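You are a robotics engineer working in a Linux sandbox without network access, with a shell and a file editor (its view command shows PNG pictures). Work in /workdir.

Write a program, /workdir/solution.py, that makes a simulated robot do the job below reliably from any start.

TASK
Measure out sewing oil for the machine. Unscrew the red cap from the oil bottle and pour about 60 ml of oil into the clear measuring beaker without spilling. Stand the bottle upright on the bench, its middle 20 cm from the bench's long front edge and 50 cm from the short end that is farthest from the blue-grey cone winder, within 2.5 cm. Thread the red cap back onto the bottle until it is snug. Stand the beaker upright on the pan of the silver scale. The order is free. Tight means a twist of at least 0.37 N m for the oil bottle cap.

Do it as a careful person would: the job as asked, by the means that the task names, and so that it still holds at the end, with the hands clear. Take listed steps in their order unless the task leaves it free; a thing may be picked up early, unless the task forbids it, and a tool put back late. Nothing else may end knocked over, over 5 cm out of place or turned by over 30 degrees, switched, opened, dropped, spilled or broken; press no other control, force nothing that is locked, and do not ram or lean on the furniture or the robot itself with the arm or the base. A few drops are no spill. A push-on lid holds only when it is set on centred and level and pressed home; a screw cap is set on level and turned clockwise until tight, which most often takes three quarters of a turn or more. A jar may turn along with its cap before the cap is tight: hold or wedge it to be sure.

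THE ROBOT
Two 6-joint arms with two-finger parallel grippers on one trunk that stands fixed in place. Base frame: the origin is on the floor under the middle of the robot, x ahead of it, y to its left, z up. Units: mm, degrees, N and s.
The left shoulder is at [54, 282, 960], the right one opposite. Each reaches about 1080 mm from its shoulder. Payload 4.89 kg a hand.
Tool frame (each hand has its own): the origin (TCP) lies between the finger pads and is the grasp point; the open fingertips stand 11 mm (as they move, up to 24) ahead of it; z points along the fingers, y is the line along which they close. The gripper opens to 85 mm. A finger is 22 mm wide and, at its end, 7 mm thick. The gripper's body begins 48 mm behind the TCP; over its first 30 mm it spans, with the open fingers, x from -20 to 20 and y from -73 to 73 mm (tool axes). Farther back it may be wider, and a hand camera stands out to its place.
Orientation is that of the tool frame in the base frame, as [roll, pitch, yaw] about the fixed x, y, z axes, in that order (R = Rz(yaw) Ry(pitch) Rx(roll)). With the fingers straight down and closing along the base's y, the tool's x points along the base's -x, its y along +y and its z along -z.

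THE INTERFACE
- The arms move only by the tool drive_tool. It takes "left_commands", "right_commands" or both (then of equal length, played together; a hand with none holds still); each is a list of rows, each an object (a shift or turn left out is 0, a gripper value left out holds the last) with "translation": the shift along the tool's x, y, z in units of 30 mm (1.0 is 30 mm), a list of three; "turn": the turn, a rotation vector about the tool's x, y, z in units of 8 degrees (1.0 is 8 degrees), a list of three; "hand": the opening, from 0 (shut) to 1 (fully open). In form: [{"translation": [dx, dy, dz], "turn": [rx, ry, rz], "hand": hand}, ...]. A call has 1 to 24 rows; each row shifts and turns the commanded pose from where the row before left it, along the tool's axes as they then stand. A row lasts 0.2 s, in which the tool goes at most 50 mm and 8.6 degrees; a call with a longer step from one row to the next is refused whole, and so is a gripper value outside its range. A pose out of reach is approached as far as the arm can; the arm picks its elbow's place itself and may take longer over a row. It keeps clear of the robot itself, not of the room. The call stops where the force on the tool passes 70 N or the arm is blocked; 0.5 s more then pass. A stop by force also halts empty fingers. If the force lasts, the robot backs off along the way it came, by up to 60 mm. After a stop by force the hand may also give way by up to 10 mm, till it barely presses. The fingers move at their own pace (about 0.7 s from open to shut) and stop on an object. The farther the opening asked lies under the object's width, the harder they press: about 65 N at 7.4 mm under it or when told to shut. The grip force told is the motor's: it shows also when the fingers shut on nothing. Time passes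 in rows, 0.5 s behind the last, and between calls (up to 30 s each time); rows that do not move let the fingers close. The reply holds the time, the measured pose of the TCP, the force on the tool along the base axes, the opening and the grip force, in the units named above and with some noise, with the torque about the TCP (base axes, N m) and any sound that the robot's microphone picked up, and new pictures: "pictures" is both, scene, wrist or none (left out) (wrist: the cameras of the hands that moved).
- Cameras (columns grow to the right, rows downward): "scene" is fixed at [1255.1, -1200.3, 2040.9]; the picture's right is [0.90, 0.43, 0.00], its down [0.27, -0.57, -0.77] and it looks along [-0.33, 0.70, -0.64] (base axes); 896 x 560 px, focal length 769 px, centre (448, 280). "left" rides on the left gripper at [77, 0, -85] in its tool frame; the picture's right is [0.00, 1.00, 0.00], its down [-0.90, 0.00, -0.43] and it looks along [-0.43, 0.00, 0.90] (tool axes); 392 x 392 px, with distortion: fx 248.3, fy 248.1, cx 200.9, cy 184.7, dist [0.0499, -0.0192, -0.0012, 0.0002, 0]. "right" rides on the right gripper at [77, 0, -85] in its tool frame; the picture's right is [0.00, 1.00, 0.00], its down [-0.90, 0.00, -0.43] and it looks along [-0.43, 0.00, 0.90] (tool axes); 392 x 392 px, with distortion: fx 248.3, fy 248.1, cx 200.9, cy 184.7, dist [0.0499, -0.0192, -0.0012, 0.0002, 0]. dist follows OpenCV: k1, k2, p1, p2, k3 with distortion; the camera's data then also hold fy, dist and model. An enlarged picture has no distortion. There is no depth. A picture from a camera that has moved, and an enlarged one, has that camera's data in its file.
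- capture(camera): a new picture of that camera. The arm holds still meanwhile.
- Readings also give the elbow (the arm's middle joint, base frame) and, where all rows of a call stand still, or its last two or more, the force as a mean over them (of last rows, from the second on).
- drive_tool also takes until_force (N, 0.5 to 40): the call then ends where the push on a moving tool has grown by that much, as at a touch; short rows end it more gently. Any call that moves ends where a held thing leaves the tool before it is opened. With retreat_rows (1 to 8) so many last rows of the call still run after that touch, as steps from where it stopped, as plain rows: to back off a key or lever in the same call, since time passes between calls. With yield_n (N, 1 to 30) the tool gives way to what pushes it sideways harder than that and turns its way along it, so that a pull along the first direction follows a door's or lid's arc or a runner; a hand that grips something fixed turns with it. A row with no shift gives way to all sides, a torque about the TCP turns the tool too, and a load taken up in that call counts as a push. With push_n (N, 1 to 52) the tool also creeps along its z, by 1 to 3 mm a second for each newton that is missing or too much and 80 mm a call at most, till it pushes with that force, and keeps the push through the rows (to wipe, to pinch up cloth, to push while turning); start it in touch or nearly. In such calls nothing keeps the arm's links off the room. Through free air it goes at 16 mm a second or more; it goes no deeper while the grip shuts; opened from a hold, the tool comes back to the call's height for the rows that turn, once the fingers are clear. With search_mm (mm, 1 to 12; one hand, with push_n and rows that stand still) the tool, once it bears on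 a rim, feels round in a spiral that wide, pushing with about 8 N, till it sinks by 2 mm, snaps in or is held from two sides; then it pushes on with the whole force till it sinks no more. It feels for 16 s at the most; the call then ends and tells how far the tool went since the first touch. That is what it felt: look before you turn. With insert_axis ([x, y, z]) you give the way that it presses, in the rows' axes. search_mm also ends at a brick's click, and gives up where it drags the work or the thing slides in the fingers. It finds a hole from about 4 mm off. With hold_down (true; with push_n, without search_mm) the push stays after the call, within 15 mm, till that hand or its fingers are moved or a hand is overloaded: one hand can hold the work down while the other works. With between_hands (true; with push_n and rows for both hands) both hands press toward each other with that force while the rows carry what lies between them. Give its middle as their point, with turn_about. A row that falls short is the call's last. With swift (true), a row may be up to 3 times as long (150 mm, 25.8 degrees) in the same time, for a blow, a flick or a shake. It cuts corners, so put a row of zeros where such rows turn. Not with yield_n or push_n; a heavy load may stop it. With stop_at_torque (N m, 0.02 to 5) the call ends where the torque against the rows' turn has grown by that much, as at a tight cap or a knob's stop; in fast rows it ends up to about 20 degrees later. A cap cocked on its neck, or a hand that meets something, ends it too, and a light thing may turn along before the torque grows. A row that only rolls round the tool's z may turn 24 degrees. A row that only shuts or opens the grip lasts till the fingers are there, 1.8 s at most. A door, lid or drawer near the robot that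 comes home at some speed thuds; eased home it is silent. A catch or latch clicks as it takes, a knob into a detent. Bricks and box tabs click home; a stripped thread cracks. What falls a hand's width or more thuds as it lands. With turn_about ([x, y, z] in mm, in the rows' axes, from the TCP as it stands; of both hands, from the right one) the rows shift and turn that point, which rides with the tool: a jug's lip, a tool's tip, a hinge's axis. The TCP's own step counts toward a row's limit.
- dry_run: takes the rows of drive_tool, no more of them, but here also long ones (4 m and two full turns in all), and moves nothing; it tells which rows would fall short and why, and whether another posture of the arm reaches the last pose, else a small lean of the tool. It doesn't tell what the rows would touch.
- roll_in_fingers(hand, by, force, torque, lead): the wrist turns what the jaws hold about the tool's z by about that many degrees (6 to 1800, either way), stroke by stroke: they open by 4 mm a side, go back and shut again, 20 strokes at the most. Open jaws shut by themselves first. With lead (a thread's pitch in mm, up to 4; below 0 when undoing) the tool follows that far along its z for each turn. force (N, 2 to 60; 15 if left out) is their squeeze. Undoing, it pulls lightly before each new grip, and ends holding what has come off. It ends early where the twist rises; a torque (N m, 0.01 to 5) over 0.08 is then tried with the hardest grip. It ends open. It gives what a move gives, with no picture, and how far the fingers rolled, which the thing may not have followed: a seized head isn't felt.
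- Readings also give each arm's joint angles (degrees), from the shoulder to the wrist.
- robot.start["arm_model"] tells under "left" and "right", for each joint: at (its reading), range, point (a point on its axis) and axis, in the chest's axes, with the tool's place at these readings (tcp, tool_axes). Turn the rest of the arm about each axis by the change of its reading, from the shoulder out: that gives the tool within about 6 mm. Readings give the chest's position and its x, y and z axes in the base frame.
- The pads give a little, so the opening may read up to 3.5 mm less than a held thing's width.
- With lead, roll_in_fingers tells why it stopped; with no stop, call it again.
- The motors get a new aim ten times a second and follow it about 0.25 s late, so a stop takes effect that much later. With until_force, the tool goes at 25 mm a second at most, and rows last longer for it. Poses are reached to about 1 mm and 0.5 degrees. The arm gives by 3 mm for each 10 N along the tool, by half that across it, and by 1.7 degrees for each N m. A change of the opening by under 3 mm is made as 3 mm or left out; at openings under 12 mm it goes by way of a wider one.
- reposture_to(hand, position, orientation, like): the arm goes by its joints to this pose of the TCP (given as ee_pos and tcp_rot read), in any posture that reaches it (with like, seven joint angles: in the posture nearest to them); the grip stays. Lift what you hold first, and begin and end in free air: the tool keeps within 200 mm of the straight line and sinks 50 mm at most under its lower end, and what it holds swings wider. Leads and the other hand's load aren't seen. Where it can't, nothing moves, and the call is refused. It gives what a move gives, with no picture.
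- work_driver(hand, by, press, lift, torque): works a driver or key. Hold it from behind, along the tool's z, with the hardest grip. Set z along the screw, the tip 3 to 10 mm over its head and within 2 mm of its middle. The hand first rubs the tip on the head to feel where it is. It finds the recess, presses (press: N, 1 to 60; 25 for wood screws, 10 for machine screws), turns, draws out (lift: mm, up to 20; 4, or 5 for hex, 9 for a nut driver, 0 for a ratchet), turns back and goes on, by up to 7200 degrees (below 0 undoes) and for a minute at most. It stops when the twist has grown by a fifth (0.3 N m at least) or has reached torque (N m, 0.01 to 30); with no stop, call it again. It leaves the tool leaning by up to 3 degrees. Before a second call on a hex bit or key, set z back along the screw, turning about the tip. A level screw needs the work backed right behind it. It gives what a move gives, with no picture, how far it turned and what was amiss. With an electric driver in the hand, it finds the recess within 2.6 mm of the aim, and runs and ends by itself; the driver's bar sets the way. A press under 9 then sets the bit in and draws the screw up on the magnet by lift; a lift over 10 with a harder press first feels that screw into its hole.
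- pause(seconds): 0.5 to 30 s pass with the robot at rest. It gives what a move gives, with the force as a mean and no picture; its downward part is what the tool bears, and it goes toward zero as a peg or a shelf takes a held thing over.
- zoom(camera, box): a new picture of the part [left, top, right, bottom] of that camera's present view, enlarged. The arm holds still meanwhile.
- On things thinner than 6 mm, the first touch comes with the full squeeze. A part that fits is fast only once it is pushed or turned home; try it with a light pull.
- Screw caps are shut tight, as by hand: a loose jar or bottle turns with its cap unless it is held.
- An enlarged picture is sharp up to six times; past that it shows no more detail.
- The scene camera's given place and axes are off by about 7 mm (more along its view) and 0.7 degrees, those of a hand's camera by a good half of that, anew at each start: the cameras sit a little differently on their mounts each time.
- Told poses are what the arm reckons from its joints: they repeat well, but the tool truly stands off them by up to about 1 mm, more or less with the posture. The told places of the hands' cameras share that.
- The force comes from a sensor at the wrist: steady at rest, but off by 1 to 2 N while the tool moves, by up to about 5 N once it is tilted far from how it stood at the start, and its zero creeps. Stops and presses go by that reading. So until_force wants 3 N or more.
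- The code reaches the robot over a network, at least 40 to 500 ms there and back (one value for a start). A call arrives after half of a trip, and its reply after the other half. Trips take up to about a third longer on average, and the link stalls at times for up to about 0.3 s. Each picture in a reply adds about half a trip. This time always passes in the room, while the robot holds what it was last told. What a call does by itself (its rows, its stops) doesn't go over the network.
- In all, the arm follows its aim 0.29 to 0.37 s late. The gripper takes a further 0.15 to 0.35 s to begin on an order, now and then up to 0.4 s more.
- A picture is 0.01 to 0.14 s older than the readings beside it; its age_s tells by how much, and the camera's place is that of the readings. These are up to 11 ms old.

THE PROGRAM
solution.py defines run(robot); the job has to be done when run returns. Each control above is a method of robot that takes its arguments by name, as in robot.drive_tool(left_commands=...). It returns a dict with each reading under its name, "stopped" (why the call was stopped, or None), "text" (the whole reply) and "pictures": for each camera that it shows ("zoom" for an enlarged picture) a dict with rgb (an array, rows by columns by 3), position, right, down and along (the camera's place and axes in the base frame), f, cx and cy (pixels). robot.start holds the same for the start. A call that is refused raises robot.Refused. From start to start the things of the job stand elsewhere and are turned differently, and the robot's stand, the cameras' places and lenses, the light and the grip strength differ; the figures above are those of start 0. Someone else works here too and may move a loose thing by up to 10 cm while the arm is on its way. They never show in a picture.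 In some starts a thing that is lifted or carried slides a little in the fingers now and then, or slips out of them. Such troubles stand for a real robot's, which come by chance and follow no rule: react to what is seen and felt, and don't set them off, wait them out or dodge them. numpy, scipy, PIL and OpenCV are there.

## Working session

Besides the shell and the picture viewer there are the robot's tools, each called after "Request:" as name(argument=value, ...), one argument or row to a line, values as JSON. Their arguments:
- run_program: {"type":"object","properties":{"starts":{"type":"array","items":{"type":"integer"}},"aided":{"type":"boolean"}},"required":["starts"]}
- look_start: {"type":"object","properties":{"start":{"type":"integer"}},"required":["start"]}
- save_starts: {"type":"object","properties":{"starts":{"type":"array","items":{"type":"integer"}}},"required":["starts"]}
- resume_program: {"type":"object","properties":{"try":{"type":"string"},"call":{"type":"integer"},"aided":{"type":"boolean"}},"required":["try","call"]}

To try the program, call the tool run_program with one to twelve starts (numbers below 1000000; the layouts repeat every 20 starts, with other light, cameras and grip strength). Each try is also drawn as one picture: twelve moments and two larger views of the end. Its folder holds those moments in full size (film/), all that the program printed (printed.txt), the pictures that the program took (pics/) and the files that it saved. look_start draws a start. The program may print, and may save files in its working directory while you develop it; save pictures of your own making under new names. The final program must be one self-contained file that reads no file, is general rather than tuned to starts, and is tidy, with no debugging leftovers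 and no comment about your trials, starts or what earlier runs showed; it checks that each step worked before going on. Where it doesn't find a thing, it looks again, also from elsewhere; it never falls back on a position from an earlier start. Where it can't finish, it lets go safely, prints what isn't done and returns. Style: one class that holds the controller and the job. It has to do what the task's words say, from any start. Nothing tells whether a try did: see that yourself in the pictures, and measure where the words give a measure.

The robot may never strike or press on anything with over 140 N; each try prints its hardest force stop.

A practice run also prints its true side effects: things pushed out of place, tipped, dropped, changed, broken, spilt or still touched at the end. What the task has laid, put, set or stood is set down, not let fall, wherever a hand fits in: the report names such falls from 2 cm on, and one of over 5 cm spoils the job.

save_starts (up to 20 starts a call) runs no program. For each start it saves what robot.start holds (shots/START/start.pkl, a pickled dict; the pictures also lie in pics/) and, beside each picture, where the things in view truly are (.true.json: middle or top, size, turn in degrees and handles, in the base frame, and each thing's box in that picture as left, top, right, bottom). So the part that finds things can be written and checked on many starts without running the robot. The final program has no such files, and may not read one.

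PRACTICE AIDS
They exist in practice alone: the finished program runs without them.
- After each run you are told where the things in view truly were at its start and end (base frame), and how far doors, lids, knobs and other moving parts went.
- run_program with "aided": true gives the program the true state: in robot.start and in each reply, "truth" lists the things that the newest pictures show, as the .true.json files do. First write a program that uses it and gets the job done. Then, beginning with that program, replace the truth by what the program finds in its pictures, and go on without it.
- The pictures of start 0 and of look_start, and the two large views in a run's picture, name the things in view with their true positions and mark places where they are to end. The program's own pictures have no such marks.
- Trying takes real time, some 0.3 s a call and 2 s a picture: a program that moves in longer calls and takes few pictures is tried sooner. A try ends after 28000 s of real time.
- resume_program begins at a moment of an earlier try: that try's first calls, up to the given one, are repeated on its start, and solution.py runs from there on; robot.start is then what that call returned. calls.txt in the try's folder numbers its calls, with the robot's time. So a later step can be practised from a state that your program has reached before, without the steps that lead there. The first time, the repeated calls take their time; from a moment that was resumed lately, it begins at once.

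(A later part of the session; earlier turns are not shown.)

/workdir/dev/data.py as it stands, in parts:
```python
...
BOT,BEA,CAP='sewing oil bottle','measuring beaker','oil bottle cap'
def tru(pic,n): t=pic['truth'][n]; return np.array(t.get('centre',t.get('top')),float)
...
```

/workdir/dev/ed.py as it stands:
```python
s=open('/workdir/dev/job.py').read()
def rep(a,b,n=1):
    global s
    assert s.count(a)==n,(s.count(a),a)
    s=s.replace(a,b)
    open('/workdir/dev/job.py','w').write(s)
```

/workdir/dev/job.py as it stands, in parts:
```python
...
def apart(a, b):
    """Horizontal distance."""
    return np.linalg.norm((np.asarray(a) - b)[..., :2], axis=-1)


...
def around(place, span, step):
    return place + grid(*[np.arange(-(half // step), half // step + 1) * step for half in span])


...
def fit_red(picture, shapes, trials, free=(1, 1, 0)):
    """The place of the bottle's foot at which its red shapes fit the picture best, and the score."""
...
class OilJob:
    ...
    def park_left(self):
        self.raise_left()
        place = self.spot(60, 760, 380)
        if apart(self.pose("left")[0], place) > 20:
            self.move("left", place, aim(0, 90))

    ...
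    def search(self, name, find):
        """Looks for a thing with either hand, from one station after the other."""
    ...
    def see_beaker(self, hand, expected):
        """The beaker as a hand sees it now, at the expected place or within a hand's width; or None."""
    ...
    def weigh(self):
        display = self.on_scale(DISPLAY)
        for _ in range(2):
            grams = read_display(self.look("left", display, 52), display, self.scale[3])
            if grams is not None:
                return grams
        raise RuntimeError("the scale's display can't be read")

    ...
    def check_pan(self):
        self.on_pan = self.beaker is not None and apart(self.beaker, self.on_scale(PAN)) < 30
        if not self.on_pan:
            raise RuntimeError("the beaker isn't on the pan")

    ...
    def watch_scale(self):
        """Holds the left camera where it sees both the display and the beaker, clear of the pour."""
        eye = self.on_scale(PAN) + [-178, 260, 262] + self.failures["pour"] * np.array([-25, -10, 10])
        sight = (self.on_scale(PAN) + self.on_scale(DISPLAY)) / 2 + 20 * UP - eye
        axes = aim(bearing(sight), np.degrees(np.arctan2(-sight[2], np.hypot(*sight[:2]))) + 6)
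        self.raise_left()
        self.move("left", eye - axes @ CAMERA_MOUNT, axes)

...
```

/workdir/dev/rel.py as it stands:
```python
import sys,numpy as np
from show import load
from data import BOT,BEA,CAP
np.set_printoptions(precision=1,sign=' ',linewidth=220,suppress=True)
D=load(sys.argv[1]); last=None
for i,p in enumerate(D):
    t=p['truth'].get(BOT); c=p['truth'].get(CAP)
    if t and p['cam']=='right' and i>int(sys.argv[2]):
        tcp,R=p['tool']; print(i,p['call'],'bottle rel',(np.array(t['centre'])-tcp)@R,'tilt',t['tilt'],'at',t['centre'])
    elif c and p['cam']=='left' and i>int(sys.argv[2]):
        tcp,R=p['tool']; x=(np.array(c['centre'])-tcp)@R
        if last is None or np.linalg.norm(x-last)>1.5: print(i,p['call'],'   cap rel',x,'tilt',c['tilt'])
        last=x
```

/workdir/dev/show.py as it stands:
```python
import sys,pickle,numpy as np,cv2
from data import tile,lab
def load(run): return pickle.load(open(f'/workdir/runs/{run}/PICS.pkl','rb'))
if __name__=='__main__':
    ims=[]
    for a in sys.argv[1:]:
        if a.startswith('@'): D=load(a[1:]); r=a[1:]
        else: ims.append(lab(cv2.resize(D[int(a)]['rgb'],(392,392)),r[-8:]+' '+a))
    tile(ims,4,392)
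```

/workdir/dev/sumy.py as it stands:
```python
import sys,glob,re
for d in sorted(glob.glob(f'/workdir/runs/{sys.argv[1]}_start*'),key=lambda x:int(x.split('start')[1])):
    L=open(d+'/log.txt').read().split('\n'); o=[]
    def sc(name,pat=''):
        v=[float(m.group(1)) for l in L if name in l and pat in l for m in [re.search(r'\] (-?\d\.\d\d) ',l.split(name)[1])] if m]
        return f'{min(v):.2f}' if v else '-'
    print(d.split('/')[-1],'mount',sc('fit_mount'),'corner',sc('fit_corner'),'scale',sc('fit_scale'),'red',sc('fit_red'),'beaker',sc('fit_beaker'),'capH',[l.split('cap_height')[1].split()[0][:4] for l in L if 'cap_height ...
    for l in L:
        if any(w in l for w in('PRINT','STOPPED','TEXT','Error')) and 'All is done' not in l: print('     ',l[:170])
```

Request:
run_program(
  starts=[1,5,6,7,11,13,14,15,19,12],
  aided=true,
)

```text
start 1: the program ran to its end; ended at 223 s after 186 calls; force stops 0; side effects: none; picture: runs/016_start1/film.png
truly, at the start (base frame, mm): sewing oil bottle middle [775.0, 145.0, 879.0], turned 91.0 degrees; measuring beaker middle [869.0, 170.0, 843.0], turned -123.0 degrees; work bench top top [770.0, 500.0, 800.0], turned -90.0 degrees; bench scale pan top [978.0, -140.0, 818.0], turned -90.0 degrees; oil bottle cap middle [775.0, 145.0, 953.0], turned 91.0 degrees; bench scale tare button middle [874.0, -195.0, 819.0], slid to -0.0 (shut 0.0, open 2.0)
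truly, at the end (base frame, mm): sewing oil bottle middle [740.0, 248.0, 879.0], turned 96.0 degrees; measuring beaker middle [973.0, -142.0, 861.0], turned -153.0 degrees; work bench top top [770.0, 500.0, 800.0], turned -90.0 degrees; bench scale pan top [978.0, -140.0, 818.0], turned -90.0 degrees; oil bottle cap middle [740.0, 248.0, 954.0], turned 149.0 degrees; thickness gauge needle middle [926.0, 547.0, 935.0], turned to 298.8 degrees (shut -5.0, open 305.0); gauge plunger middle [960.0, 550.0, 983.0], slid to 49.8 (shut 0.0, open 50.0); sponge middle [1060.0, 190.0, 816.0]; print button middle [1123.0, 298.0, 897.0], slid to -0.0 (shut 0.0, open 5.0); thread cone middle [1100.0, 80.0, 884.0], turned 30.0 degrees
truly, parts that move: bench scale tare button slides from 0 (shut) to 2 (open) mm: -0 at the start, -0 to -0 on the way, -0 at the end; gauge plunger slides from 0 (shut) to 50 (open) mm: 49.8 at the start, 49.8 to 49.8 on the way, 49.8 at the end; print button slides from 0 (shut) to 5 (open) mm: -0 at the start, -0 to -0 on the way, -0 at the end; thickness gauge needle turns from -5 (shut) to 305 (open) degrees: 298.8 at the start, 298.8 to 298.8 on the way, 298.8 at the end; printer lid turns from 0 (shut) to 105 (open) degrees: -0 at the start, -0 to -0 on the way, -0 at the end
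Poured 54 g of oil. All is done.

start 5: the program ran to its end; ended at 265 s after 178 calls; force stops 0; side effects: none; picture: runs/016_start5/film.png
truly, at the start (base frame, mm): sewing oil bottle middle [892.0, 126.0, 879.0], turned 179.0 degrees; measuring beaker middle [926.0, -23.0, 843.0], turned -137.0 degrees; work bench top top [770.0, 450.0, 800.0], turned -90.0 degrees; bench scale pan top [978.0, -190.0, 818.0], turned -90.0 degrees; bench scale tare button middle [874.0, -245.0, 819.0], slid to -0.0 (shut 0.0, open 2.0); thickness gauge needle middle [926.0, 497.0, 935.0], turned to 298.8 degrees (shut -5.0, open 305.0); gauge plunger middle [960.0, 500.0, 983.0], slid to 49.8 (shut 0.0, open 50.0); oil bottle cap middle [892.0, 126.0, 953.0], turned 179.0 degrees
truly, at the end (base frame, mm): sewing oil bottle middle [744.0, 201.0, 879.0], turned 178.0 degrees; measuring beaker middle [979.0, -188.0, 861.0], turned -147.0 degrees; work bench top top [770.0, 450.0, 800.0], turned -90.0 degrees; bench scale pan top [978.0, -190.0, 818.0], turned -90.0 degrees; oil bottle cap middle [744.0, 201.0, 954.0], turned -123.0 degrees; thickness gauge needle middle [926.0, 497.0, 935.0], turned to 298.8 degrees (shut -5.0, open 305.0); gauge plunger middle [960.0, 500.0, 983.0], slid to 49.8 (shut 0.0, open 50.0); sponge middle [1060.0, 140.0, 816.0]; print button middle [1123.0, 248.0, 897.0], slid to -0.0 (shut 0.0, open 5.0); thread cone middle [1100.0, 30.0, 884.0], turned 30.0 degrees
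truly, parts that move: bench scale tare button slides from 0 (shut) to 2 (open) mm: -0 at the start, -0 to -0 on the way, -0 at the end; thickness gauge needle turns from -5 (shut) to 305 (open) degrees: 298.8 at the start, 298.8 to 298.8 on the way, 298.8 at the end; gauge plunger slides from 0 (shut) to 50 (open) mm: 49.8 at the start, 49.8 to 49.8 on the way, 49.8 at the end; print button slides from 0 (shut) to 5 (open) mm: -0 at the start, -0 to -0 on the way, -0 at the end; printer lid turns from 0 (shut) to 105 (open) degrees: -0 at the start, -0 to -0 on the way, -0 at the end
Poured 53 g of oil. All is done.

start 6: the program ran to its end; ended at 202 s after 166 calls; force stops 0; side effects: none; picture: runs/016_start6/film.png
truly, at the start (base frame, mm): sewing oil bottle middle [867.0, 59.0, 879.0], turned -96.0 degrees; measuring beaker middle [653.0, -172.0, 843.0], turned 154.0 degrees; work bench top top [770.0, 450.0, 800.0], turned -90.0 degrees; bench scale pan top [978.0, -190.0, 818.0], turned -90.0 degrees; oil bottle cap middle [867.0, 59.0, 953.0], turned -96.0 degrees
truly, at the end (base frame, mm): sewing oil bottle middle [739.0, 197.0, 879.0], turned -86.0 degrees; measuring beaker middle [979.0, -188.0, 861.0], turned 146.0 degrees; work bench top top [770.0, 450.0, 800.0], turned -90.0 degrees; bench scale pan top [978.0, -190.0, 818.0], turned -90.0 degrees; oil bottle cap middle [739.0, 197.0, 954.0], turned -34.0 degrees; thickness gauge needle middle [926.0, 497.0, 935.0], turned to 298.8 degrees (shut -5.0, open 305.0); gauge plunger middle [960.0, 500.0, 983.0], slid to 49.8 (shut 0.0, open 50.0); sponge middle [1060.0, 140.0, 816.0]; print button middle [1123.0, 248.0, 897.0], slid to -0.0 (shut 0.0, open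 5.0); thread cone middle [1100.0, 30.0, 884.0], turned 30.0 degrees
truly, parts that move: bench scale tare button slides from 0 (shut) to 2 (open) mm: -0 at the start, -0 to -0 on the way, -0 at the end; gauge plunger slides from 0 (shut) to 50 (open) mm: 49.8 at the start, 49.8 to 49.8 on the way, 49.8 at the end; thickness gauge needle turns from -5 (shut) to 305 (open) degrees: 298.8 at the start, 298.8 to 298.8 on the way, 298.8 at the end; printer lid turns from 0 (shut) to 105 (open) degrees: -0 at the start, -0 to -0 on the way, -0 at the end; print button slides from 0 (shut) to 5 (open) mm: -0 at the start, -0 to -0 on the way, -0 at the end
Poured 55 g of oil. All is done.

start 7: the program ran to its end; ended at 205 s after 173 calls; force stops 0; side effects: none; picture: runs/016_start7/film.png
truly, at the start (base frame, mm): sewing oil bottle middle [791.0, 164.0, 879.0], turned -57.0 degrees; measuring beaker middle [516.0, 130.0, 843.0], turned -179.0 degrees; work bench top top [670.0, 500.0, 800.0], turned -90.0 degrees; bench scale pan top [878.0, -140.0, 818.0], turned -90.0 degrees; oil bottle cap middle [791.0, 164.0, 953.0], turned -57.0 degrees; gauge plunger middle [860.0, 550.0, 983.0], slid to 49.8 (shut 0.0, open 50.0)
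truly, at the end (base frame, mm): sewing oil bottle middle [640.0, 253.0, 879.0], turned -49.0 degrees; measuring beaker middle [872.0, -140.0, 861.0], turned 149.0 degrees; work bench top top [670.0, 500.0, 800.0], turned -90.0 degrees; bench scale pan top [878.0, -140.0, 818.0], turned -90.0 degrees; oil bottle cap middle [640.0, 253.0, 954.0], turned 7.0 degrees; gauge plunger middle [860.0, 550.0, 983.0], slid to 49.8 (shut 0.0, open 50.0); sponge middle [960.0, 190.0, 816.0]; print button middle [1023.0, 298.0, 897.0], slid to -0.0 (shut 0.0, open 5.0); thread cone middle [1000.0, 80.0, 884.0], turned 30.0 degrees
truly, parts that move: gauge plunger slides from 0 (shut) to 50 (open) mm: 49.8 at the start, 49.8 to 49.8 on the way, 49.8 at the end; bench scale tare button slides from 0 (shut) to 2 (open) mm: -0 at the start, -0 to -0 on the way, -0 at the end; thickness gauge needle turns from -5 (shut) to 305 (open) degrees: 298.8 at the start, 298.8 to 298.8 on the way, 298.8 at the end; print button slides from 0 (shut) to 5 (open) mm: -0 at the start, -0 to -0 on the way, -0 at the end; printer lid turns from 0 (shut) to 105 (open) degrees: -0 at the start, -0 to -0 on the way, -0 at the end
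Poured 53 g of oil. All is done.

start 11: the program ran to its end; ended at 266 s after 175 calls; force stops 0; side effects: none; picture: runs/016_start11/film.png
truly, at the start (base frame, mm): sewing oil bottle middle [713.0, 102.0, 879.0], turned 160.0 degrees; measuring beaker middle [827.0, 53.0, 843.0], turned 99.0 degrees; work bench top top [720.0, 450.0, 800.0], turned -90.0 degrees; bench scale pan top [928.0, -190.0, 818.0], turned -90.0 degrees; oil bottle cap middle [713.0, 102.0, 953.0], turned 160.0 degrees; thickness gauge needle middle [876.0, 497.0, 935.0], turned to 298.8 degrees (shut -5.0, open 305.0); gauge plunger middle [910.0, 500.0, 983.0], slid to 49.8 (shut 0.0, open 50.0)
truly, at the end (base frame, mm): sewing oil bottle middle [691.0, 194.0, 879.0], turned 166.0 degrees; measuring beaker middle [929.0, -191.0, 861.0], turned 83.0 degrees; work bench top top [720.0, 450.0, 800.0], turned -90.0 degrees; bench scale pan top [928.0, -190.0, 818.0], turned -90.0 degrees; oil bottle cap middle [691.0, 194.0, 954.0], turned -142.0 degrees; thickness gauge needle middle [876.0, 497.0, 935.0], turned to 298.8 degrees (shut -5.0, open 305.0); gauge plunger middle [910.0, 500.0, 983.0], slid to 49.8 (shut 0.0, open 50.0); sponge middle [1010.0, 140.0, 816.0]; print button middle [1073.0, 248.0, 897.0], slid to -0.0 (shut 0.0, open 5.0); thread cone middle [1050.0, 30.0, 884.0], turned 30.0 degrees
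truly, parts that move: thickness gauge needle turns from -5 (shut) to 305 (open) degrees: 298.8 at the start, 298.8 to 298.8 on the way, 298.8 at the end; gauge plunger slides from 0 (shut) to 50 (open) mm: 49.8 at the start, 49.8 to 49.8 on the way, 49.8 at the end; bench scale tare button slides from 0 (shut) to 2 (open) mm: -0 at the start, -0 to -0 on the way, -0 at the end; print button slides from 0 (shut) to 5 (open) mm: -0 at the start, -0 to -0 on the way, -0 at the end; printer lid turns from 0 (shut) to 105 (open) degrees: -0 at the start, -0 to -0 on the way, -0 at the end
place_beaker: the beaker isn't where it was
Poured 54 g of oil. All is done.

start 13: the program ran to its end; ended at 189 s after 173 calls; force stops 0; side effects: none; picture: runs/016_start13/film.png
truly, at the start (base frame, mm): sewing oil bottle middle [786.0, 82.0, 879.0], turned -136.0 degrees; measuring beaker middle [909.0, 39.0, 843.0], turned -81.0 degrees; bench scale pan top [978.0, -190.0, 818.0], turned -90.0 degrees; oil bottle cap middle [786.0, 82.0, 953.0], turned -136.0 degrees; bench scale tare button middle [874.0, -245.0, 819.0], slid to -0.0 (shut 0.0, open 2.0)
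truly, at the end (base frame, mm): sewing oil bottle middle [742.0, 202.0, 879.0], turned -124.0 degrees; measuring beaker middle [982.0, -188.0, 861.0], turned -144.0 degrees; work bench top top [770.0, 450.0, 800.0], turned -90.0 degrees; bench scale pan top [978.0, -190.0, 818.0], turned -90.0 degrees; oil bottle cap middle [742.0, 202.0, 954.0], turned -73.0 degrees; thickness gauge needle middle [926.0, 497.0, 935.0], turned to 298.8 degrees (shut -5.0, open 305.0); gauge plunger middle [960.0, 500.0, 983.0], slid to 49.8 (shut 0.0, open 50.0); sponge middle [1060.0, 140.0, 816.0]; print button middle [1123.0, 248.0, 897.0], slid to -0.0 (shut 0.0, open 5.0); thread cone middle [1100.0, 30.0, 884.0], turned 30.0 degrees
truly, parts that move: bench scale tare button slides from 0 (shut) to 2 (open) mm: -0 at the start, -0 to -0 on the way, -0 at the end; gauge plunger slides from 0 (shut) to 50 (open) mm: 49.8 at the start, 49.8 to 49.8 on the way, 49.8 at the end; print button slides from 0 (shut) to 5 (open) mm: -0 at the start, -0 to -0 on the way, -0 at the end; printer lid turns from 0 (shut) to 105 (open) degrees: -0 at the start, -0 to -0 on the way, -0 at the end; thickness gauge needle turns from -5 (shut) to 305 (open) degrees: 298.8 at the start, 298.8 to 298.8 on the way, 298.8 at the end
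Poured 54 g of oil. All is done.

start 14: the program ran to its end; ended at 188 s after 172 calls; force stops 0; side effects: none; picture: runs/016_start14/film.png
truly, at the start (base frame, mm): sewing oil bottle middle [679.0, 183.0, 879.0], turned -127.0 degrees; measuring beaker middle [734.0, 65.0, 843.0], turned -163.0 degrees; work bench top top [670.0, 500.0, 800.0], turned -90.0 degrees; bench scale pan top [878.0, -140.0, 818.0], turned -90.0 degrees; oil bottle cap middle [679.0, 183.0, 953.0], turned -127.0 degrees; bench scale tare button middle [774.0, -195.0, 819.0], slid to -0.0 (shut 0.0, open 2.0)
truly, at the end (base frame, mm): sewing oil bottle middle [639.0, 252.0, 879.0], turned -116.0 degrees; measuring beaker middle [879.0, -140.0, 861.0], turned 170.0 degrees; work bench top top [670.0, 500.0, 800.0], turned -90.0 degrees; bench scale pan top [878.0, -140.0, 818.0], turned -90.0 degrees; oil bottle cap middle [639.0, 252.0, 954.0], turned -67.0 degrees; gauge plunger middle [860.0, 550.0, 983.0], slid to 49.8 (shut 0.0, open 50.0); sponge middle [960.0, 190.0, 816.0]; print button middle [1023.0, 298.0, 897.0], slid to -0.0 (shut 0.0, open 5.0); thread cone middle [1000.0, 80.0, 884.0], turned 30.0 degrees
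truly, parts that move: bench scale tare button slides from 0 (shut) to 2 (open) mm: -0 at the start, -0 to -0 on the way, -0 at the end; gauge plunger slides from 0 (shut) to 50 (open) mm: 49.8 at the start, 49.8 to 49.8 on the way, 49.8 at the end; thickness gauge needle turns from -5 (shut) to 305 (open) degrees: 298.8 at the start, 298.8 to 298.8 on the way, 298.8 at the end; print button slides from 0 (shut) to 5 (open) mm: -0 at the start, -0 to -0 on the way, -0 at the end
Poured 53 g of oil. All is done.

start 15: the program ran to its end; ended at 241 s after 196 calls; force stops 0; side effects: none; picture: runs/016_start15/film.png
truly, at the start (base frame, mm): sewing oil bottle middle [731.0, 77.0, 879.0], turned -71.0 degrees; measuring beaker middle [838.0, -14.0, 843.0], turned 160.0 degrees; work bench top top [720.0, 400.0, 800.0], turned -90.0 degrees; bench scale pan top [928.0, -240.0, 818.0], turned -90.0 degrees; oil bottle cap middle [731.0, 77.0, 953.0], turned -71.0 degrees
truly, at the end (base frame, mm): sewing oil bottle middle [688.0, 150.0, 879.0], turned -63.0 degrees; measuring beaker middle [930.0, -241.0, 861.0], turned 124.0 degrees; bench scale pan top [928.0, -240.0, 818.0], turned -90.0 degrees; oil bottle cap middle [688.0, 150.0, 954.0], turned -21.0 degrees; thickness gauge needle middle [876.0, 447.0, 935.0], turned to 298.8 degrees (shut -5.0, open 305.0); gauge plunger middle [910.0, 450.0, 983.0], slid to 49.8 (shut 0.0, open 50.0); sponge middle [1010.0, 90.0, 816.0]; print button middle [1073.0, 198.0, 897.0], slid to -0.0 (shut 0.0, open 5.0); thread cone middle [1050.0, -20.0, 884.0], turned 30.0 degrees
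truly, parts that move: bench scale tare button slides from 0 (shut) to 2 (open) mm: -0 at the start, -0 to -0 on the way, -0 at the end; gauge plunger slides from 0 (shut) to 50 (open) mm: 49.8 at the start, 49.8 to 49.8 on the way, 49.8 at the end; print button slides from 0 (shut) to 5 (open) mm: -0 at the start, -0 to -0 on the way, -0 at the end; printer lid turns from 0 (shut) to 105 (open) degrees: -0 at the start, -0 to -0 on the way, -0 at the end; thickness gauge needle turns from -5 (shut) to 305 (open) degrees: 298.8 at the start, 298.8 to 298.8 on the way, 298.8 at the end
Poured 55 g of oil. All is done.

start 19: the program ran to its end; ended at 277 s after 167 calls; force stops 0; side effects: none; picture: runs/016_start19/film.png
truly, at the start (base frame, mm): sewing oil bottle middle [720.0, 120.0, 879.0], turned -90.0 degrees; measuring beaker middle [600.0, 172.0, 843.0], turned 50.0 degrees; work bench top top [720.0, 450.0, 800.0], turned -90.0 degrees; bench scale pan top [928.0, -190.0, 818.0], turned -90.0 degrees; oil bottle cap middle [720.0, 120.0, 953.0], turned -90.0 degrees; bench scale tare button middle [824.0, -245.0, 819.0], slid to -0.0 (shut 0.0, open 2.0); thickness gauge needle middle [876.0, 497.0, 935.0], turned to 298.8 degrees (shut -5.0, open 305.0); gauge plunger middle [910.0, 500.0, 983.0], slid to 49.8 (shut 0.0, open 50.0)
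truly, at the end (base frame, mm): sewing oil bottle middle [689.0, 198.0, 879.0], turned -89.0 degrees; measuring beaker middle [927.0, -188.0, 861.0], turned 17.0 degrees; work bench top top [720.0, 450.0, 800.0], turned -90.0 degrees; bench scale pan top [928.0, -190.0, 818.0], turned -90.0 degrees; oil bottle cap middle [689.0, 198.0, 954.0], turned -34.0 degrees; thickness gauge needle middle [876.0, 497.0, 935.0], turned to 298.8 degrees (shut -5.0, open 305.0); gauge plunger middle [910.0, 500.0, 983.0], slid to 49.8 (shut 0.0, open 50.0); sponge middle [1010.0, 140.0, 816.0]; print button middle [1073.0, 248.0, 897.0], slid to -0.0 (shut 0.0, open 5.0); thread cone middle [1050.0, 30.0, 884.0], turned 30.0 degrees
truly, parts that move: bench scale tare button slides from 0 (shut) to 2 (open) mm: -0 at the start, -0 to -0 on the way, -0 at the end; thickness gauge needle turns from -5 (shut) to 305 (open) degrees: 298.8 at the start, 298.8 to 298.8 on the way, 298.8 at the end; gauge plunger slides from 0 (shut) to 50 (open) mm: 49.8 at the start, 49.8 to 49.8 on the way, 49.8 at the end; print button slides from 0 (shut) to 5 (open) mm: -0 at the start, -0 to -0 on the way, -0 at the end
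Poured 53 g of oil. All is done.

start 12: the program ran to its end; ended at 259 s after 173 calls; force stops 0; side effects: none; picture: runs/016_start12/film.png
truly, at the start (base frame, mm): sewing oil bottle middle [841.0, 22.0, 879.0], turned 115.0 degrees; measuring beaker middle [604.0, -210.0, 843.0], turned -133.0 degrees; work bench top top [720.0, 400.0, 800.0], turned -90.0 degrees; bench scale pan top [928.0, -240.0, 818.0], turned -90.0 degrees; oil bottle cap middle [841.0, 22.0, 953.0], turned 115.0 degrees; bench scale tare button middle [824.0, -295.0, 819.0], slid to -0.0 (shut 0.0, open 2.0)
truly, at the end (base frame, mm): sewing oil bottle middle [700.0, 155.0, 879.0], turned 118.0 degrees; measuring beaker middle [930.0, -239.0, 861.0], turned -142.0 degrees; work bench top top [720.0, 400.0, 800.0], turned -90.0 degrees; bench scale pan top [928.0, -240.0, 818.0], turned -90.0 degrees; oil bottle cap middle [700.0, 155.0, 954.0], turned -173.0 degrees; thickness gauge needle middle [876.0, 447.0, 935.0], turned to 298.8 degrees (shut -5.0, open 305.0); gauge plunger middle [910.0, 450.0, 983.0], slid to 49.8 (shut 0.0, open 50.0); sponge middle [1010.0, 90.0, 816.0]; print button middle [1073.0, 198.0, 897.0], slid to -0.0 (shut 0.0, open 5.0); thread cone middle [1050.0, -20.0, 884.0], turned 30.0 degrees
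truly, parts that move: bench scale tare button slides from 0 (shut) to 2 (open) mm: -0 at the start, -0 to -0 on the way, -0 at the end; thickness gauge needle turns from -5 (shut) to 305 (open) degrees: 298.8 at the start, 298.8 to 298.8 on the way, 298.8 at the end; gauge plunger slides from 0 (shut) to 50 (open) mm: 49.8 at the start, 49.8 to 49.8 on the way, 49.8 at the end; print button slides from 0 (shut) to 5 (open) mm: -0 at the start, -0 to -0 on the way, -0 at the end; printer lid turns from 0 (shut) to 105 (open) degrees: -0 at the start, -0 to -0 on the way, -0 at the end
Poured 54 g of oil. All is done.
```

```bash
cd /workdir/dev; cp job.py job_v1.py; python sumy.py 016 | cut -c1-200; echo; grep -hE "hold|STEP|cap \[|guarded left|roll -130" ../runs/016_start12/log.txt | cut -c1-130 | tail -28; python rel.py 016_start12 22
```

```text
016_start1 mount 0.69 corner 0.98 scale 0.86 red 0.38 beaker 0.61 capH ['None', '5.30'] steps sr fn pa sa rl pa tk us pu sa rc rl 
016_start5 mount 0.77 corner 0.98 scale 0.84 red 0.36 beaker 0.62 capH ['None', '5.40'] steps sr fn pa tk sa us pu sa tk rc rl 
016_start6 mount 0.63 corner 0.97 scale 0.82 red 0.26 beaker 0.50 capH ['None', '5.20'] steps sr fn pa tk sa us pu sa rc rl 
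016_start7 mount 0.61 corner 0.97 scale 0.85 red 0.29 beaker 0.56 capH ['None', '5.30'] steps sr fn pa tk sa us pu sa rc rl 
016_start11 mount 0.65 corner 0.97 scale 0.83 red 0.43 beaker 0.03 capH ['None', '5.20'] steps sr fn pa ce pa tk sa us pu sa rc rl 
      [ 33  50.7] PRINT place_beaker: the beaker isn't where it was
016_start12 mount 0.70 corner 0.96 scale 0.83 red 0.17 beaker 0.48 capH ['None', '5.30'] steps sr fn pa tk sa us pu sa tk rc rl 
      [154 226.4] STOPPED drive_tool stopped in row 3 (left hand): it sank and bears again, or is held from two sides; the commanded pose is now the measured one
016_start13 mount 0.78 corner 0.97 scale 0.81 red 0.42 beaker 0.59 capH ['None', '5.19'] steps sr fn pa tk sa us pu sa rc rl 
016_start14 mount 0.79 corner 0.96 scale 0.85 red 0.49 beaker 0.64 capH ['None', '5.29'] steps sr fn pa tk sa us pu sa rc rl 
016_start15 mount 0.65 corner 0.98 scale 0.87 red 0.38 beaker 0.59 capH ['None', '5.30'] steps sr fn pa tk sa us pu sa tk sa rc rl 
      [177 213.8] STOPPED drive_tool stopped in row 3 (left hand): it sank and bears again, or is held from two sides; the commanded pose is now the measured one
016_start19 mount 0.71 corner 0.97 scale 0.85 red 0.42 beaker 0.58 capH ['None', '5.30'] steps sr fn pa tk sa us pu sa rc rl 

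[  0   0.0] STEP survey
[ 20  24.4] STEP find_things
[ 26  24.4] STEP place_beaker
[ 43  56.0] STEP take_bottle
[ 55  74.5]    hold [-85.3  -0.9   3.6]
[ 55  74.5] STEP stand_bottle
[ 56  74.5]    hold [-85.3  -0.9   3.7]
[ 59  79.9]    hold [-85.3  -1.2   3.9]
[ 62  83.7]    hold [-85.2  -0.9   3.9]
[ 62  83.7] STEP unscrew
[ 75 110.7]    guarded left False [693.9 147.1 992.9] [-0.4, 0.7, -0.4]
[ 77 115.1] STEP pour
[ 85 128.4]    hold [-85.4  -1.1   4.7]
[124 176.5] STEP stand_bottle
[125 176.5]    hold [-91.5  -0.4  -2.9]
[127 178.6]    hold [-91.7  -0.3  -2.8]
[130 182.4]    hold [-91.6  -0.3  -2.9]
[134 189.9] STEP take_bottle
[146 206.7]    hold [-85.3  -0.9   4.4]
[146 206.7] STEP recap
[150 215.7]     fit_red p60 cap [699.8 155.4 852.5] 0.60 err[le cap] [-0.2  0.4  0.1] (0.1s)
[153 221.0]    guarded left True [698.9 156.1 979. ] [-0.6, 1.5, 0.1]
[159 238.0]    roll -130 {'step': 14, 'push_n': 6, 'stop_at_torque': 0.15} True -91.4 [699.5 154.1 969.9] -0.31
[169 251.0] STEP release_bottle
23 53 bottle rel [-7.3  0.6  3.2] tilt 0 at [841.0, 22.0, 879.0]
24 55 bottle rel [-7.3  0.1  3.4] tilt 0 at [841.0, 23.0, 879.0]
25 56 bottle rel [-7.3  0.1  3.4] tilt 0 at [841.0, 23.0, 879.0]
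26 59 bottle rel [-7.5  0.1  3.7] tilt 0 at [696.0, 151.0, 892.0]
27 62 bottle rel [-7.3  0.2  4.1] tilt 0 at [695.0, 147.0, 879.0]
28 67    cap rel [ 0.7 -0.3 52.4] tilt 0
30 78 bottle rel [-7.3 -0.4  3.9] tilt 0 at [694.0, 147.0, 879.0]
31 80    cap rel [  0.5   0.9  17.2] tilt 44
33 85 bottle rel [-7.5 -0.5  4. ] tilt 0 at [967.0, -325.0, 913.0]
51 125 bottle rel [-11.8  -0.5  -0.9] tilt 4 at [692.0, 145.0, 894.0]
52 127 bottle rel [-12.5  -0.2  -1. ] tilt 4 at [692.0, 147.0, 894.0]
53 130 bottle rel [-12.4  -0.6  -0.1] tilt 4 at [696.0, 150.0, 880.0]
54 133 bottle rel [-13.7  -0.9 135.1] tilt 0 at [699.0, 153.0, 879.0]
55 138 bottle rel [-56.9   0.9 188.8] tilt 0 at [699.0, 153.0, 879.0]
56 140 bottle rel [ -7.2   0.1 118.8] tilt 0 at [699.0, 153.0, 879.0]
57 142 bottle rel [-6.5  0.5 60.7] tilt 0 at [699.0, 153.0, 879.0]
58 144 bottle rel [-7.   0.3  2.6] tilt 0 at [699.0, 153.0, 879.0]
59 146 bottle rel [-7.2 -0.4  4. ] tilt 0 at [700.0, 155.0, 879.0]
60 150    cap rel [ 0.5 -0.2 13.6] tilt 0
61 169 bottle rel [-7.1 -0.2  3.9] tilt 0 at [700.0, 155.0, 879.0]
62 172 bottle rel [ -7.2   0.3 134.2] tilt 0 at [700.0, 155.0, 879.0]
```

View /workdir/runs/016_start1/film.png

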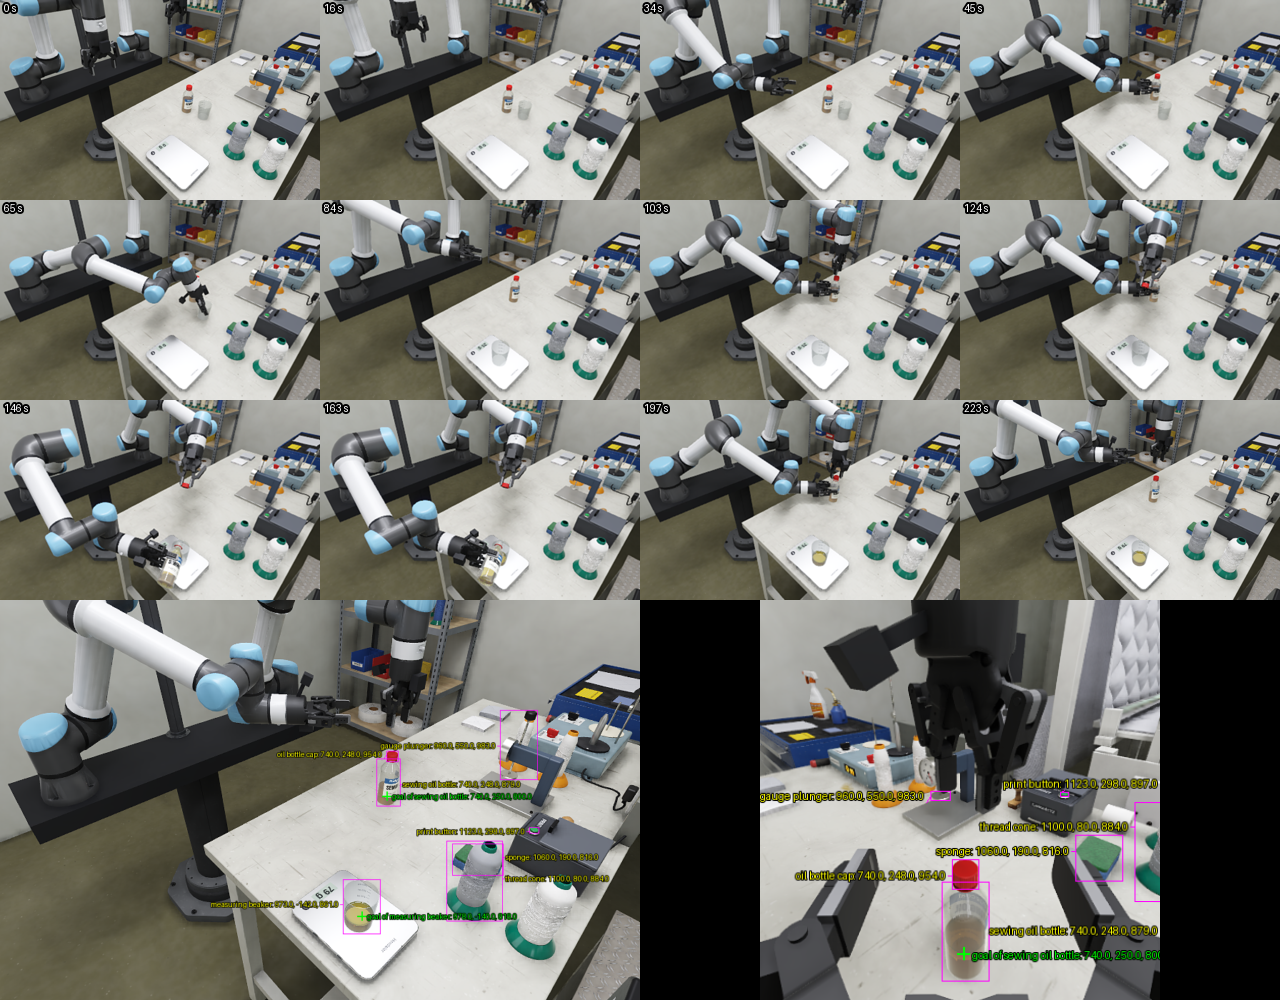

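```bash
cd /workdir/runs; grep -E "fit_red.*\] 0\.([0-2].|3[0-8]) " 01[56]_*/log.txt | cut -c1-150; echo; grep -E "fit_beaker.*\] 0\.([0-4].|5[0-5]) " 01[56]_*/log.txt | cut -c1-150; echo; grep -hE "fit_red|fit_beaker" 01[56]_*/log.txt | python -c "
import sys,re,numpy as np
for l in sys.stdin:
    m=re.search(r'\] (\d\.\d\d) err\[.*?\] \[(.*?)\]',l)
    if m:
        e=np.array(m.group(2).split(),float)
        if np.linalg.norm(e[:2])>5.5 and float(m.group(1))>0.25: print(l.strip()[:140])
"
```

```text
015_start9/log.txt:[ 54  63.6]     fit_red p21 cap+collar [851.3 108.4 803.7] 0.37 err[bottle] [-1.7 -0.6  3.7] (0.1s)
016_start1/log.txt:[ 81 100.1]     fit_red p32 cap+collar [740.4 250.1 800. ] 0.38 err[bottle] [-0.6  0.1  0. ] (0.0s)
016_start1/log.txt:[164 189.7]     fit_red p66 cap [739.9 247.6 846.4] 0.38 err[le cap] [-0.1 -0.4 -1. ] (0.0s)
016_start12/log.txt:[ 21  24.4]     fit_red p9 cap+collar [839.8  23.7 800. ] 0.17 err[bottle] [-1.2  1.7  0. ] (0.5s)
016_start12/log.txt:[ 22  24.4]     fit_red p10 cap+collar [839.5  23.1 800. ] 0.21 err[bottle] [-1.5  1.1  0. ] (0.0s)
016_start15/log.txt:[ 65  78.4]     fit_red p26 cap+collar [688.9 151.2 800. ] 0.38 err[bottle] [-0.1  0.2  0. ] (0.0s)
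016_start5/log.txt:[ 65  95.8]     fit_red p26 cap+collar [742.6 198.  800. ] 0.38 err[bottle] [-1.4  0.   0. ] (0.0s)
016_start5/log.txt:[137 196.5]     fit_red p55 collar [747.4 204.5 800.5] 0.36 err[bottle] [3.4 4.5 0.5] (0.0s)
016_start6/log.txt:[ 21  21.1]     fit_red p9 cap+collar [867.6  59.4 800. ] 0.26 err[bottle] [0.6 0.4 0. ] (0.4s)
016_start6/log.txt:[ 22  21.1]     fit_red p10 cap+collar [868.5  60.2 800. ] 0.32 err[bottle] [1.5 1.2 0. ] (0.0s)
016_start6/log.txt:[ 45  54.8]     fit_red p18 cap+collar [864.6  57.7 803.4] 0.36 err[bottle] [-2.4 -1.3  3.4] (0.1s)
016_start7/log.txt:[ 21  21.5]     fit_red p9 cap+collar [794.9 166.4 800. ] 0.29 err[bottle] [3.9 2.4 0. ] (0.5s)
016_start7/log.txt:[ 22  21.5]     fit_red p10 cap+collar [794.6 166.5 800. ] 0.31 err[bottle] [3.6 2.5 0. ] (0.0s)

015_start0/log.txt:[ 34  37.8]     fit_beaker p16 [646.6 131.8 800. ] 0.54 err[beaker] [-1.4  0.8 -0.5] (0.0s)
015_start2/log.txt:[ 32  42.0]     fit_beaker p15 [642.3 -54.7 800. ] 0.14 err[beaker] [  2.3 -80.7  -0.5] (0.0s)
015_start2/log.txt:[ 32  42.0]     fit_beaker p15 [641.1  29.1 800. ] 0.47 err[beaker] [ 1.1  3.1 -0.5] (0.1s)
015_start4/log.txt:[ 38  45.0]     fit_beaker p18 [ 551.9 -235.2  800. ] 0.49 err[beaker] [ 0.9  0.8 -0.5] (0.0s)
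015_start9/log.txt:[ 32  34.5]     fit_beaker p15 [648.2 -57.6 800. ] 0.06 err[beaker] [44.2 49.4 -0.5] (0.0s)
016_start11/log.txt:[ 32  47.8]     fit_beaker p15 [841.8  64.7 800. ] 0.03 err[beaker] [47.8 84.7 -0.5] (0.0s)
016_start12/log.txt:[ 36  42.9]     fit_beaker p18 [ 602.  -210.5  800. ] 0.48 err[beaker] [-2.  -0.5 -0.5] (0.0s)
016_start6/log.txt:[ 34  35.1]     fit_beaker p16 [ 655.6 -171.5  800. ] 0.50 err[beaker] [ 2.6  0.5 -0.5] (0.0s)

[ 45  56.4]     fit_red p18 cap+collar [822.7  92.1 801.3] 0.39 err[bottle] [-5.3 -4.9  1.3] (0.1s)
[ 45  48.2]     fit_red p18 cap+collar [797.8  55.  801.2] 0.42 err[bottle] [-5.2 -4.   1.2] (0.1s)
[ 49  66.0]     fit_red p20 cap+collar [771.7 119.8 803.9] 0.51 err[bottle] [-6.3 -6.2  3.9] (0.1s)
[128 173.6]     fit_red p51 collar [685.5 195.6 812.8] 0.54 err[bottle] [-4.5 -3.4  0.8] (0.1s)
[137 185.9]     fit_red p54 collar [691.1 201.6 800. ] 0.65 err[bottle] [-4.9 -3.4 -1. ] (0.0s)
[139 187.4]     fit_red p55 collar [691.3 201.7 800. ] 0.68 err[bottle] [-4.7 -3.3 -1. ] (0.0s)
[ 28  34.0]     fit_red p13 cap+collar [769.6 140.1 803.1] 0.47 err[bottle] [-5.4 -4.9  3.1] (0.1s)
[ 46  52.7]     fit_red p21 cap+collar [736.6 245.8 801.5] 0.46 err[bottle] [-4.4 -4.2  1.5] (0.1s)
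[ 70  87.7]     fit_red p28 cap+collar [736.7 245.6 801.6] 0.46 err[bottle] [-4.3 -4.4  1.6] (0.1s)
[ 54  84.8]     fit_red p21 cap+collar [707.7 100.  803.2] 0.45 err[bottle] [-5.3 -2.   3.2] (0.1s)
[ 47  64.4]     fit_red p20 cap+collar [832.8  17.6 802.3] 0.43 err[bottle] [-8.2 -4.4  2.3] (0.1s)
[ 80 118.5]     fit_beaker p31 [ 930.8 -246.2  818. ] 0.67 err[beaker] [ 0.8 -7.2 -0.5] (0.0s)
[ 86 128.4]     fit_beaker p34 [ 930.4 -244.8  818. ] 0.60 err[beaker] [ 0.4 -5.8 -0.5] (0.0s)
[172 255.6]     fit_red p62 cap+collar [694.2 150.7 800.9] 0.50 err[bottle] [-5.8 -4.3  0.9] (0.1s)
[ 24  20.9]     fit_beaker p12 [915.2  39.7 800. ] 0.69 err[beaker] [ 6.2  0.7 -0.5] (0.0s)
[ 45  54.2]     fit_red p18 cap+collar [779.4  76.2 801. ] 0.42 err[bottle] [-6.6 -5.8  1. ] (0.1s)
[ 45  51.6]     fit_red p18 cap+collar [676.8 177.9 800.8] 0.50 err[bottle] [-2.2 -5.1  0.8] (0.1s)
[ 45  54.3]     fit_red p18 cap+collar [724.1  71.9 801.2] 0.44 err[bottle] [-6.9 -5.1  1.2] (0.1s)
[ 78 101.9]     fit_beaker p29 [ 934.9 -243.5  818. ] 0.59 err[beaker] [ 4.9 -2.5 -0.5] (0.0s)
[ 84 110.6]     fit_beaker p32 [ 935.  -243.4  818. ] 0.59 err[beaker] [ 5.  -2.4 -0.5] (0.0s)
[151 178.5]     fit_red p60 collar [693.2 155.7 799.5] 0.56 err[bottle] [-3.8 -4.3 -0.5] (0.0s)
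[ 45  77.6]     fit_red p18 cap+collar [715.5 116.5 803.9] 0.42 err[bottle] [-4.5 -3.5  3.9] (0.1s)
[ 45  67.0]     fit_red p18 cap+collar [883.8 121.9 803.6] 0.46 err[bottle] [-8.2 -4.1  3.6] (0.1s)
[137 196.5]     fit_red p55 collar [747.4 204.5 800.5] 0.36 err[bottle] [3.4 4.5 0.5] (0.0s)
```

```bash
cd /workdir/dev; python show.py @016_start12 9 10 @016_start6 9 10 @016_start5 55 26 @016_start1 66 @016_start12 31
```

```text
(no output)
```

View /workdir/dev/v.png

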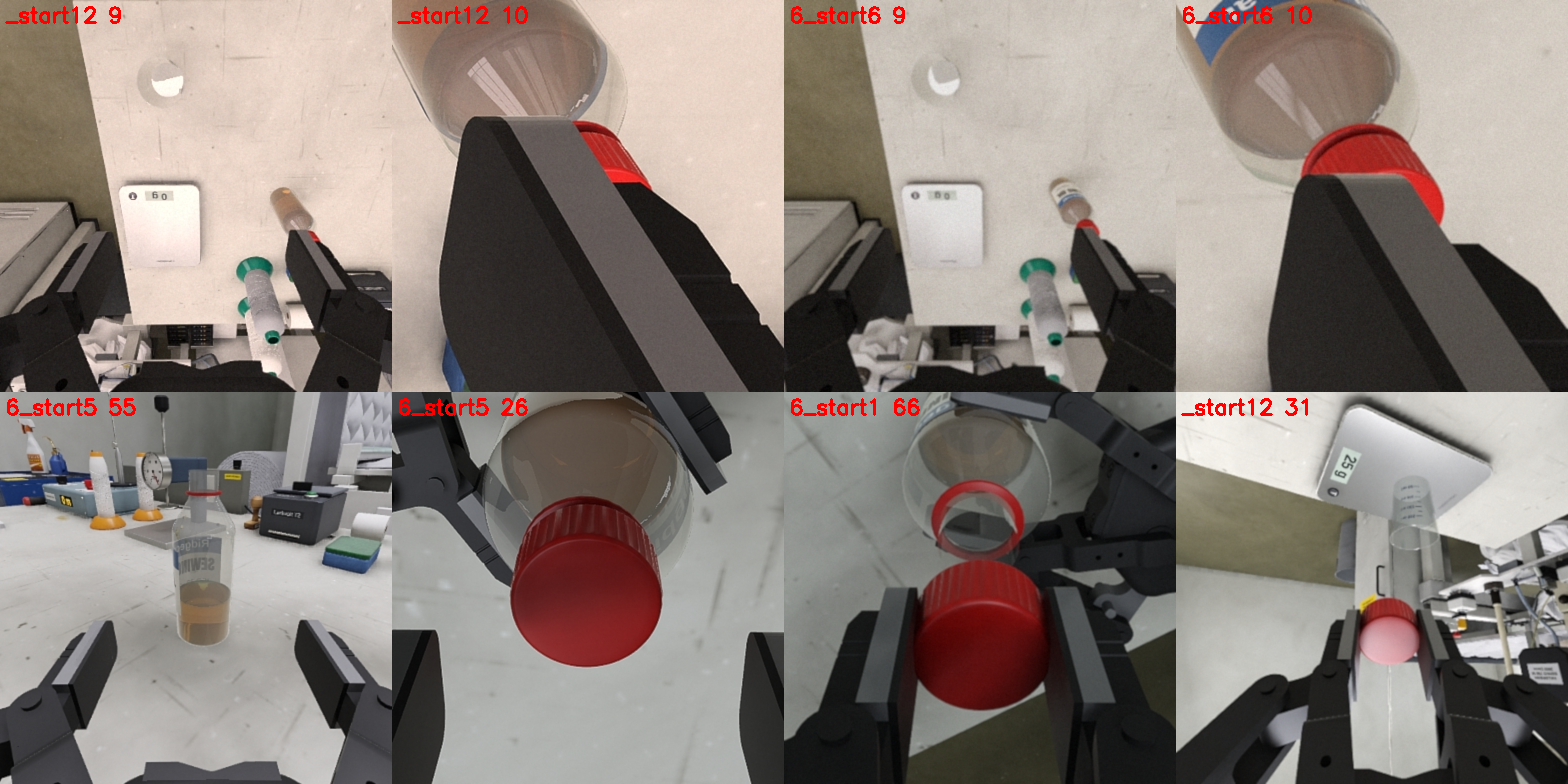

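```bash
cd /workdir/dev; python - <<'E'
from ed import rep
rep('''    return np.clip((r - g - np.maximum(g - b, 0)) / 120, 0, 1)
''','''    full = np.clip(0.55 * np.percentile(g, 85), 60, 120)
    return np.clip((r - g - np.maximum(g - b, 0)) / full, 0, 1)
''')
rep('''        self.watch_scale()
        self.beaker = self.see_beaker("left", self.beaker)
        self.check_pan()
        if self.empty is None:''','''        self.watch_scale()
        self.beaker_has_moved()
        if self.empty is None:''')
rep('''            expected, self.beaker = self.beaker, self.see_beaker("left", self.beaker)
            if self.beaker is None or apart(self.beaker, expected) > 8:
                self.check_pan()
                raise RuntimeError("the beaker has moved on the pan")
''','''            if self.beaker_has_moved():
                raise RuntimeError("the beaker has moved on the pan")
''')
rep('''    def pour_pose(self, tilt):''','''    def beaker_has_moved(self):
        """Whether the left camera sees the beaker elsewhere on the pan than it was."""
        place = self.see_beaker("left", self.beaker)
        if place is not None and apart(place, self.beaker) < 12:
            return False
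        self.beaker = place
        self.check_pan()
        return True

    def pour_pose(self, tilt):''')
rep('''    def lay_cap_down(self):''','''    def inspect(self):
        """Makes sure that the scale still bears the beaker with its oil."""
        self.watch_scale()
        grams = self.weigh()
        self.park_left()
        if abs(grams - self.empty - self.oil) > 10:
            self.beaker = None
            self.check_pan()
        self.inspected = True

    def lay_cap_down(self):''')
rep('''                 (has_cap, self.lay_cap_down)]''','''                 (has_cap, self.lay_cap_down),
                 (self.on_pan and self.oil and not self.inspected, self.inspect)]''')
rep('''        self.on_pan = False
        self.capped''','''        self.on_pan = self.inspected = False
        self.capped''')
E
cat > o5.py <<'E'
import glob,re,numpy as np, job as J, job_v1 as V
from show import load
from data import tru,BOT,CAP
np.set_printoptions(precision=2,sign=' ',linewidth=220,suppress=True)
from collections import defaultdict
S=defaultdict(list)
for d in sorted(glob.glob('/workdir/runs/01[56]_*')):
    D=load(d.split('/')[-1]); step=''
    for l in open(d+'/log.txt'):
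        if 'STEP' in l: step=l.split()[-1]
        m=re.search(r'fit_red p(\d+) (\S+) \[(.*?)\] (\S+)',l)
        if not m or step=='find_things': continue
        p=D[int(m.group(1))]; sh=[{'cap':J.CAP,'collar':J.COLLAR}[x] for x in m.group(2).split('+')]
        T=tru(p,CAP)-[0,0,153.6] if m.group(2)=='cap' else tru(p,BOT)-[0,0,79]
        free=(1,1,0) if p['cam']=='left' and m.group(2)!='cap' else (1,1,1)
        o=[]
        for M in(V,J):
            x,s=M.fit_red(p,sh,J.around(T,(6,6,6*free[2]),2),free); o+=[s,J.apart(x,T)]
        S[(step,p['cam'],m.group(2),'dist' in p)].append(o)
for k,v in sorted(S.items()):
    v=np.array(v); print(k,len(v),'min score',v[:,[0,2]].min(0),'median',np.median(v[:,[0,2]],0),'err mean',v[:,[1,3]].mean(0),'max',v[:,[1,3]].max(0))
E
python o5.py
```

```text
('place_beaker', 'right', 'cap+collar', False) 1 min score [ 0.57  0.66] median [ 0.57  0.66] err mean [ 0.83  0.88] max [ 0.83  0.88]
('place_beaker', 'right', 'cap+collar', True) 4 min score [ 0.45  0.46] median [ 0.48  0.49] err mean [ 4.66  4.68] max [ 9.38  9.38]
('pour', 'right', 'collar', False) 15 min score [ 0.64  0.72] median [ 0.72  0.74] err mean [ 1.95  1.7 ] max [ 3.25  3.03]
('recap', 'left', 'cap', False) 32 min score [ 0.38  0.55] median [ 0.5   0.61] err mean [ 0.65  0.67] max [ 1.56  1.54]
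('recap', 'left', 'collar', False) 32 min score [ 0.58  0.63] median [ 0.67  0.71] err mean [ 1.22  1.35] max [ 5.8   6.09]
('release_bottle', 'right', 'cap+collar', True) 16 min score [ 0.39  0.44] median [ 0.46  0.49] err mean [ 3.81  4.11] max [ 6.93  7.26]
('stand_bottle', 'right', 'cap+collar', False) 45 min score [ 0.47  0.6 ] median [ 0.56  0.65] err mean [ 1.09  1.07] max [ 3.93  3.88]
('stand_bottle', 'right', 'collar', False) 48 min score [ 0.47  0.64] median [ 0.57  0.68] err mean [ 2.36  2.29] max [ 5.68  5.77]
('stand_bottle', 'right', 'collar', True) 3 min score [ 0.35  0.41] median [ 0.41  0.47] err mean [ 4.23  4.32] max [ 9.34  9.34]
('take_bottle', 'right', 'cap+collar', False) 10 min score [ 0.52  0.63] median [ 0.57  0.65] err mean [ 0.79  0.76] max [ 1.77  1.76]
('take_bottle', 'right', 'cap+collar', True) 60 min score [ 0.37  0.39] median [ 0.54  0.55] err mean [ 3.69  3.96] max [ 10.85  11.37]
('take_bottle', 'right', 'collar', False) 3 min score [ 0.73  0.73] median [ 0.73  0.75] err mean [ 1.72  1.48] max [ 3.02  2.59]
('take_bottle', 'right', 'collar', True) 12 min score [ 0.49  0.51] median [ 0.6   0.62] err mean [ 2.94  3.05] max [ 6.88  6.88]
('unscrew', 'left', 'cap+collar', False) 30 min score [ 0.38  0.44] median [ 0.51  0.58] err mean [ 0.79  0.79] max [ 1.83  1.83]
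```

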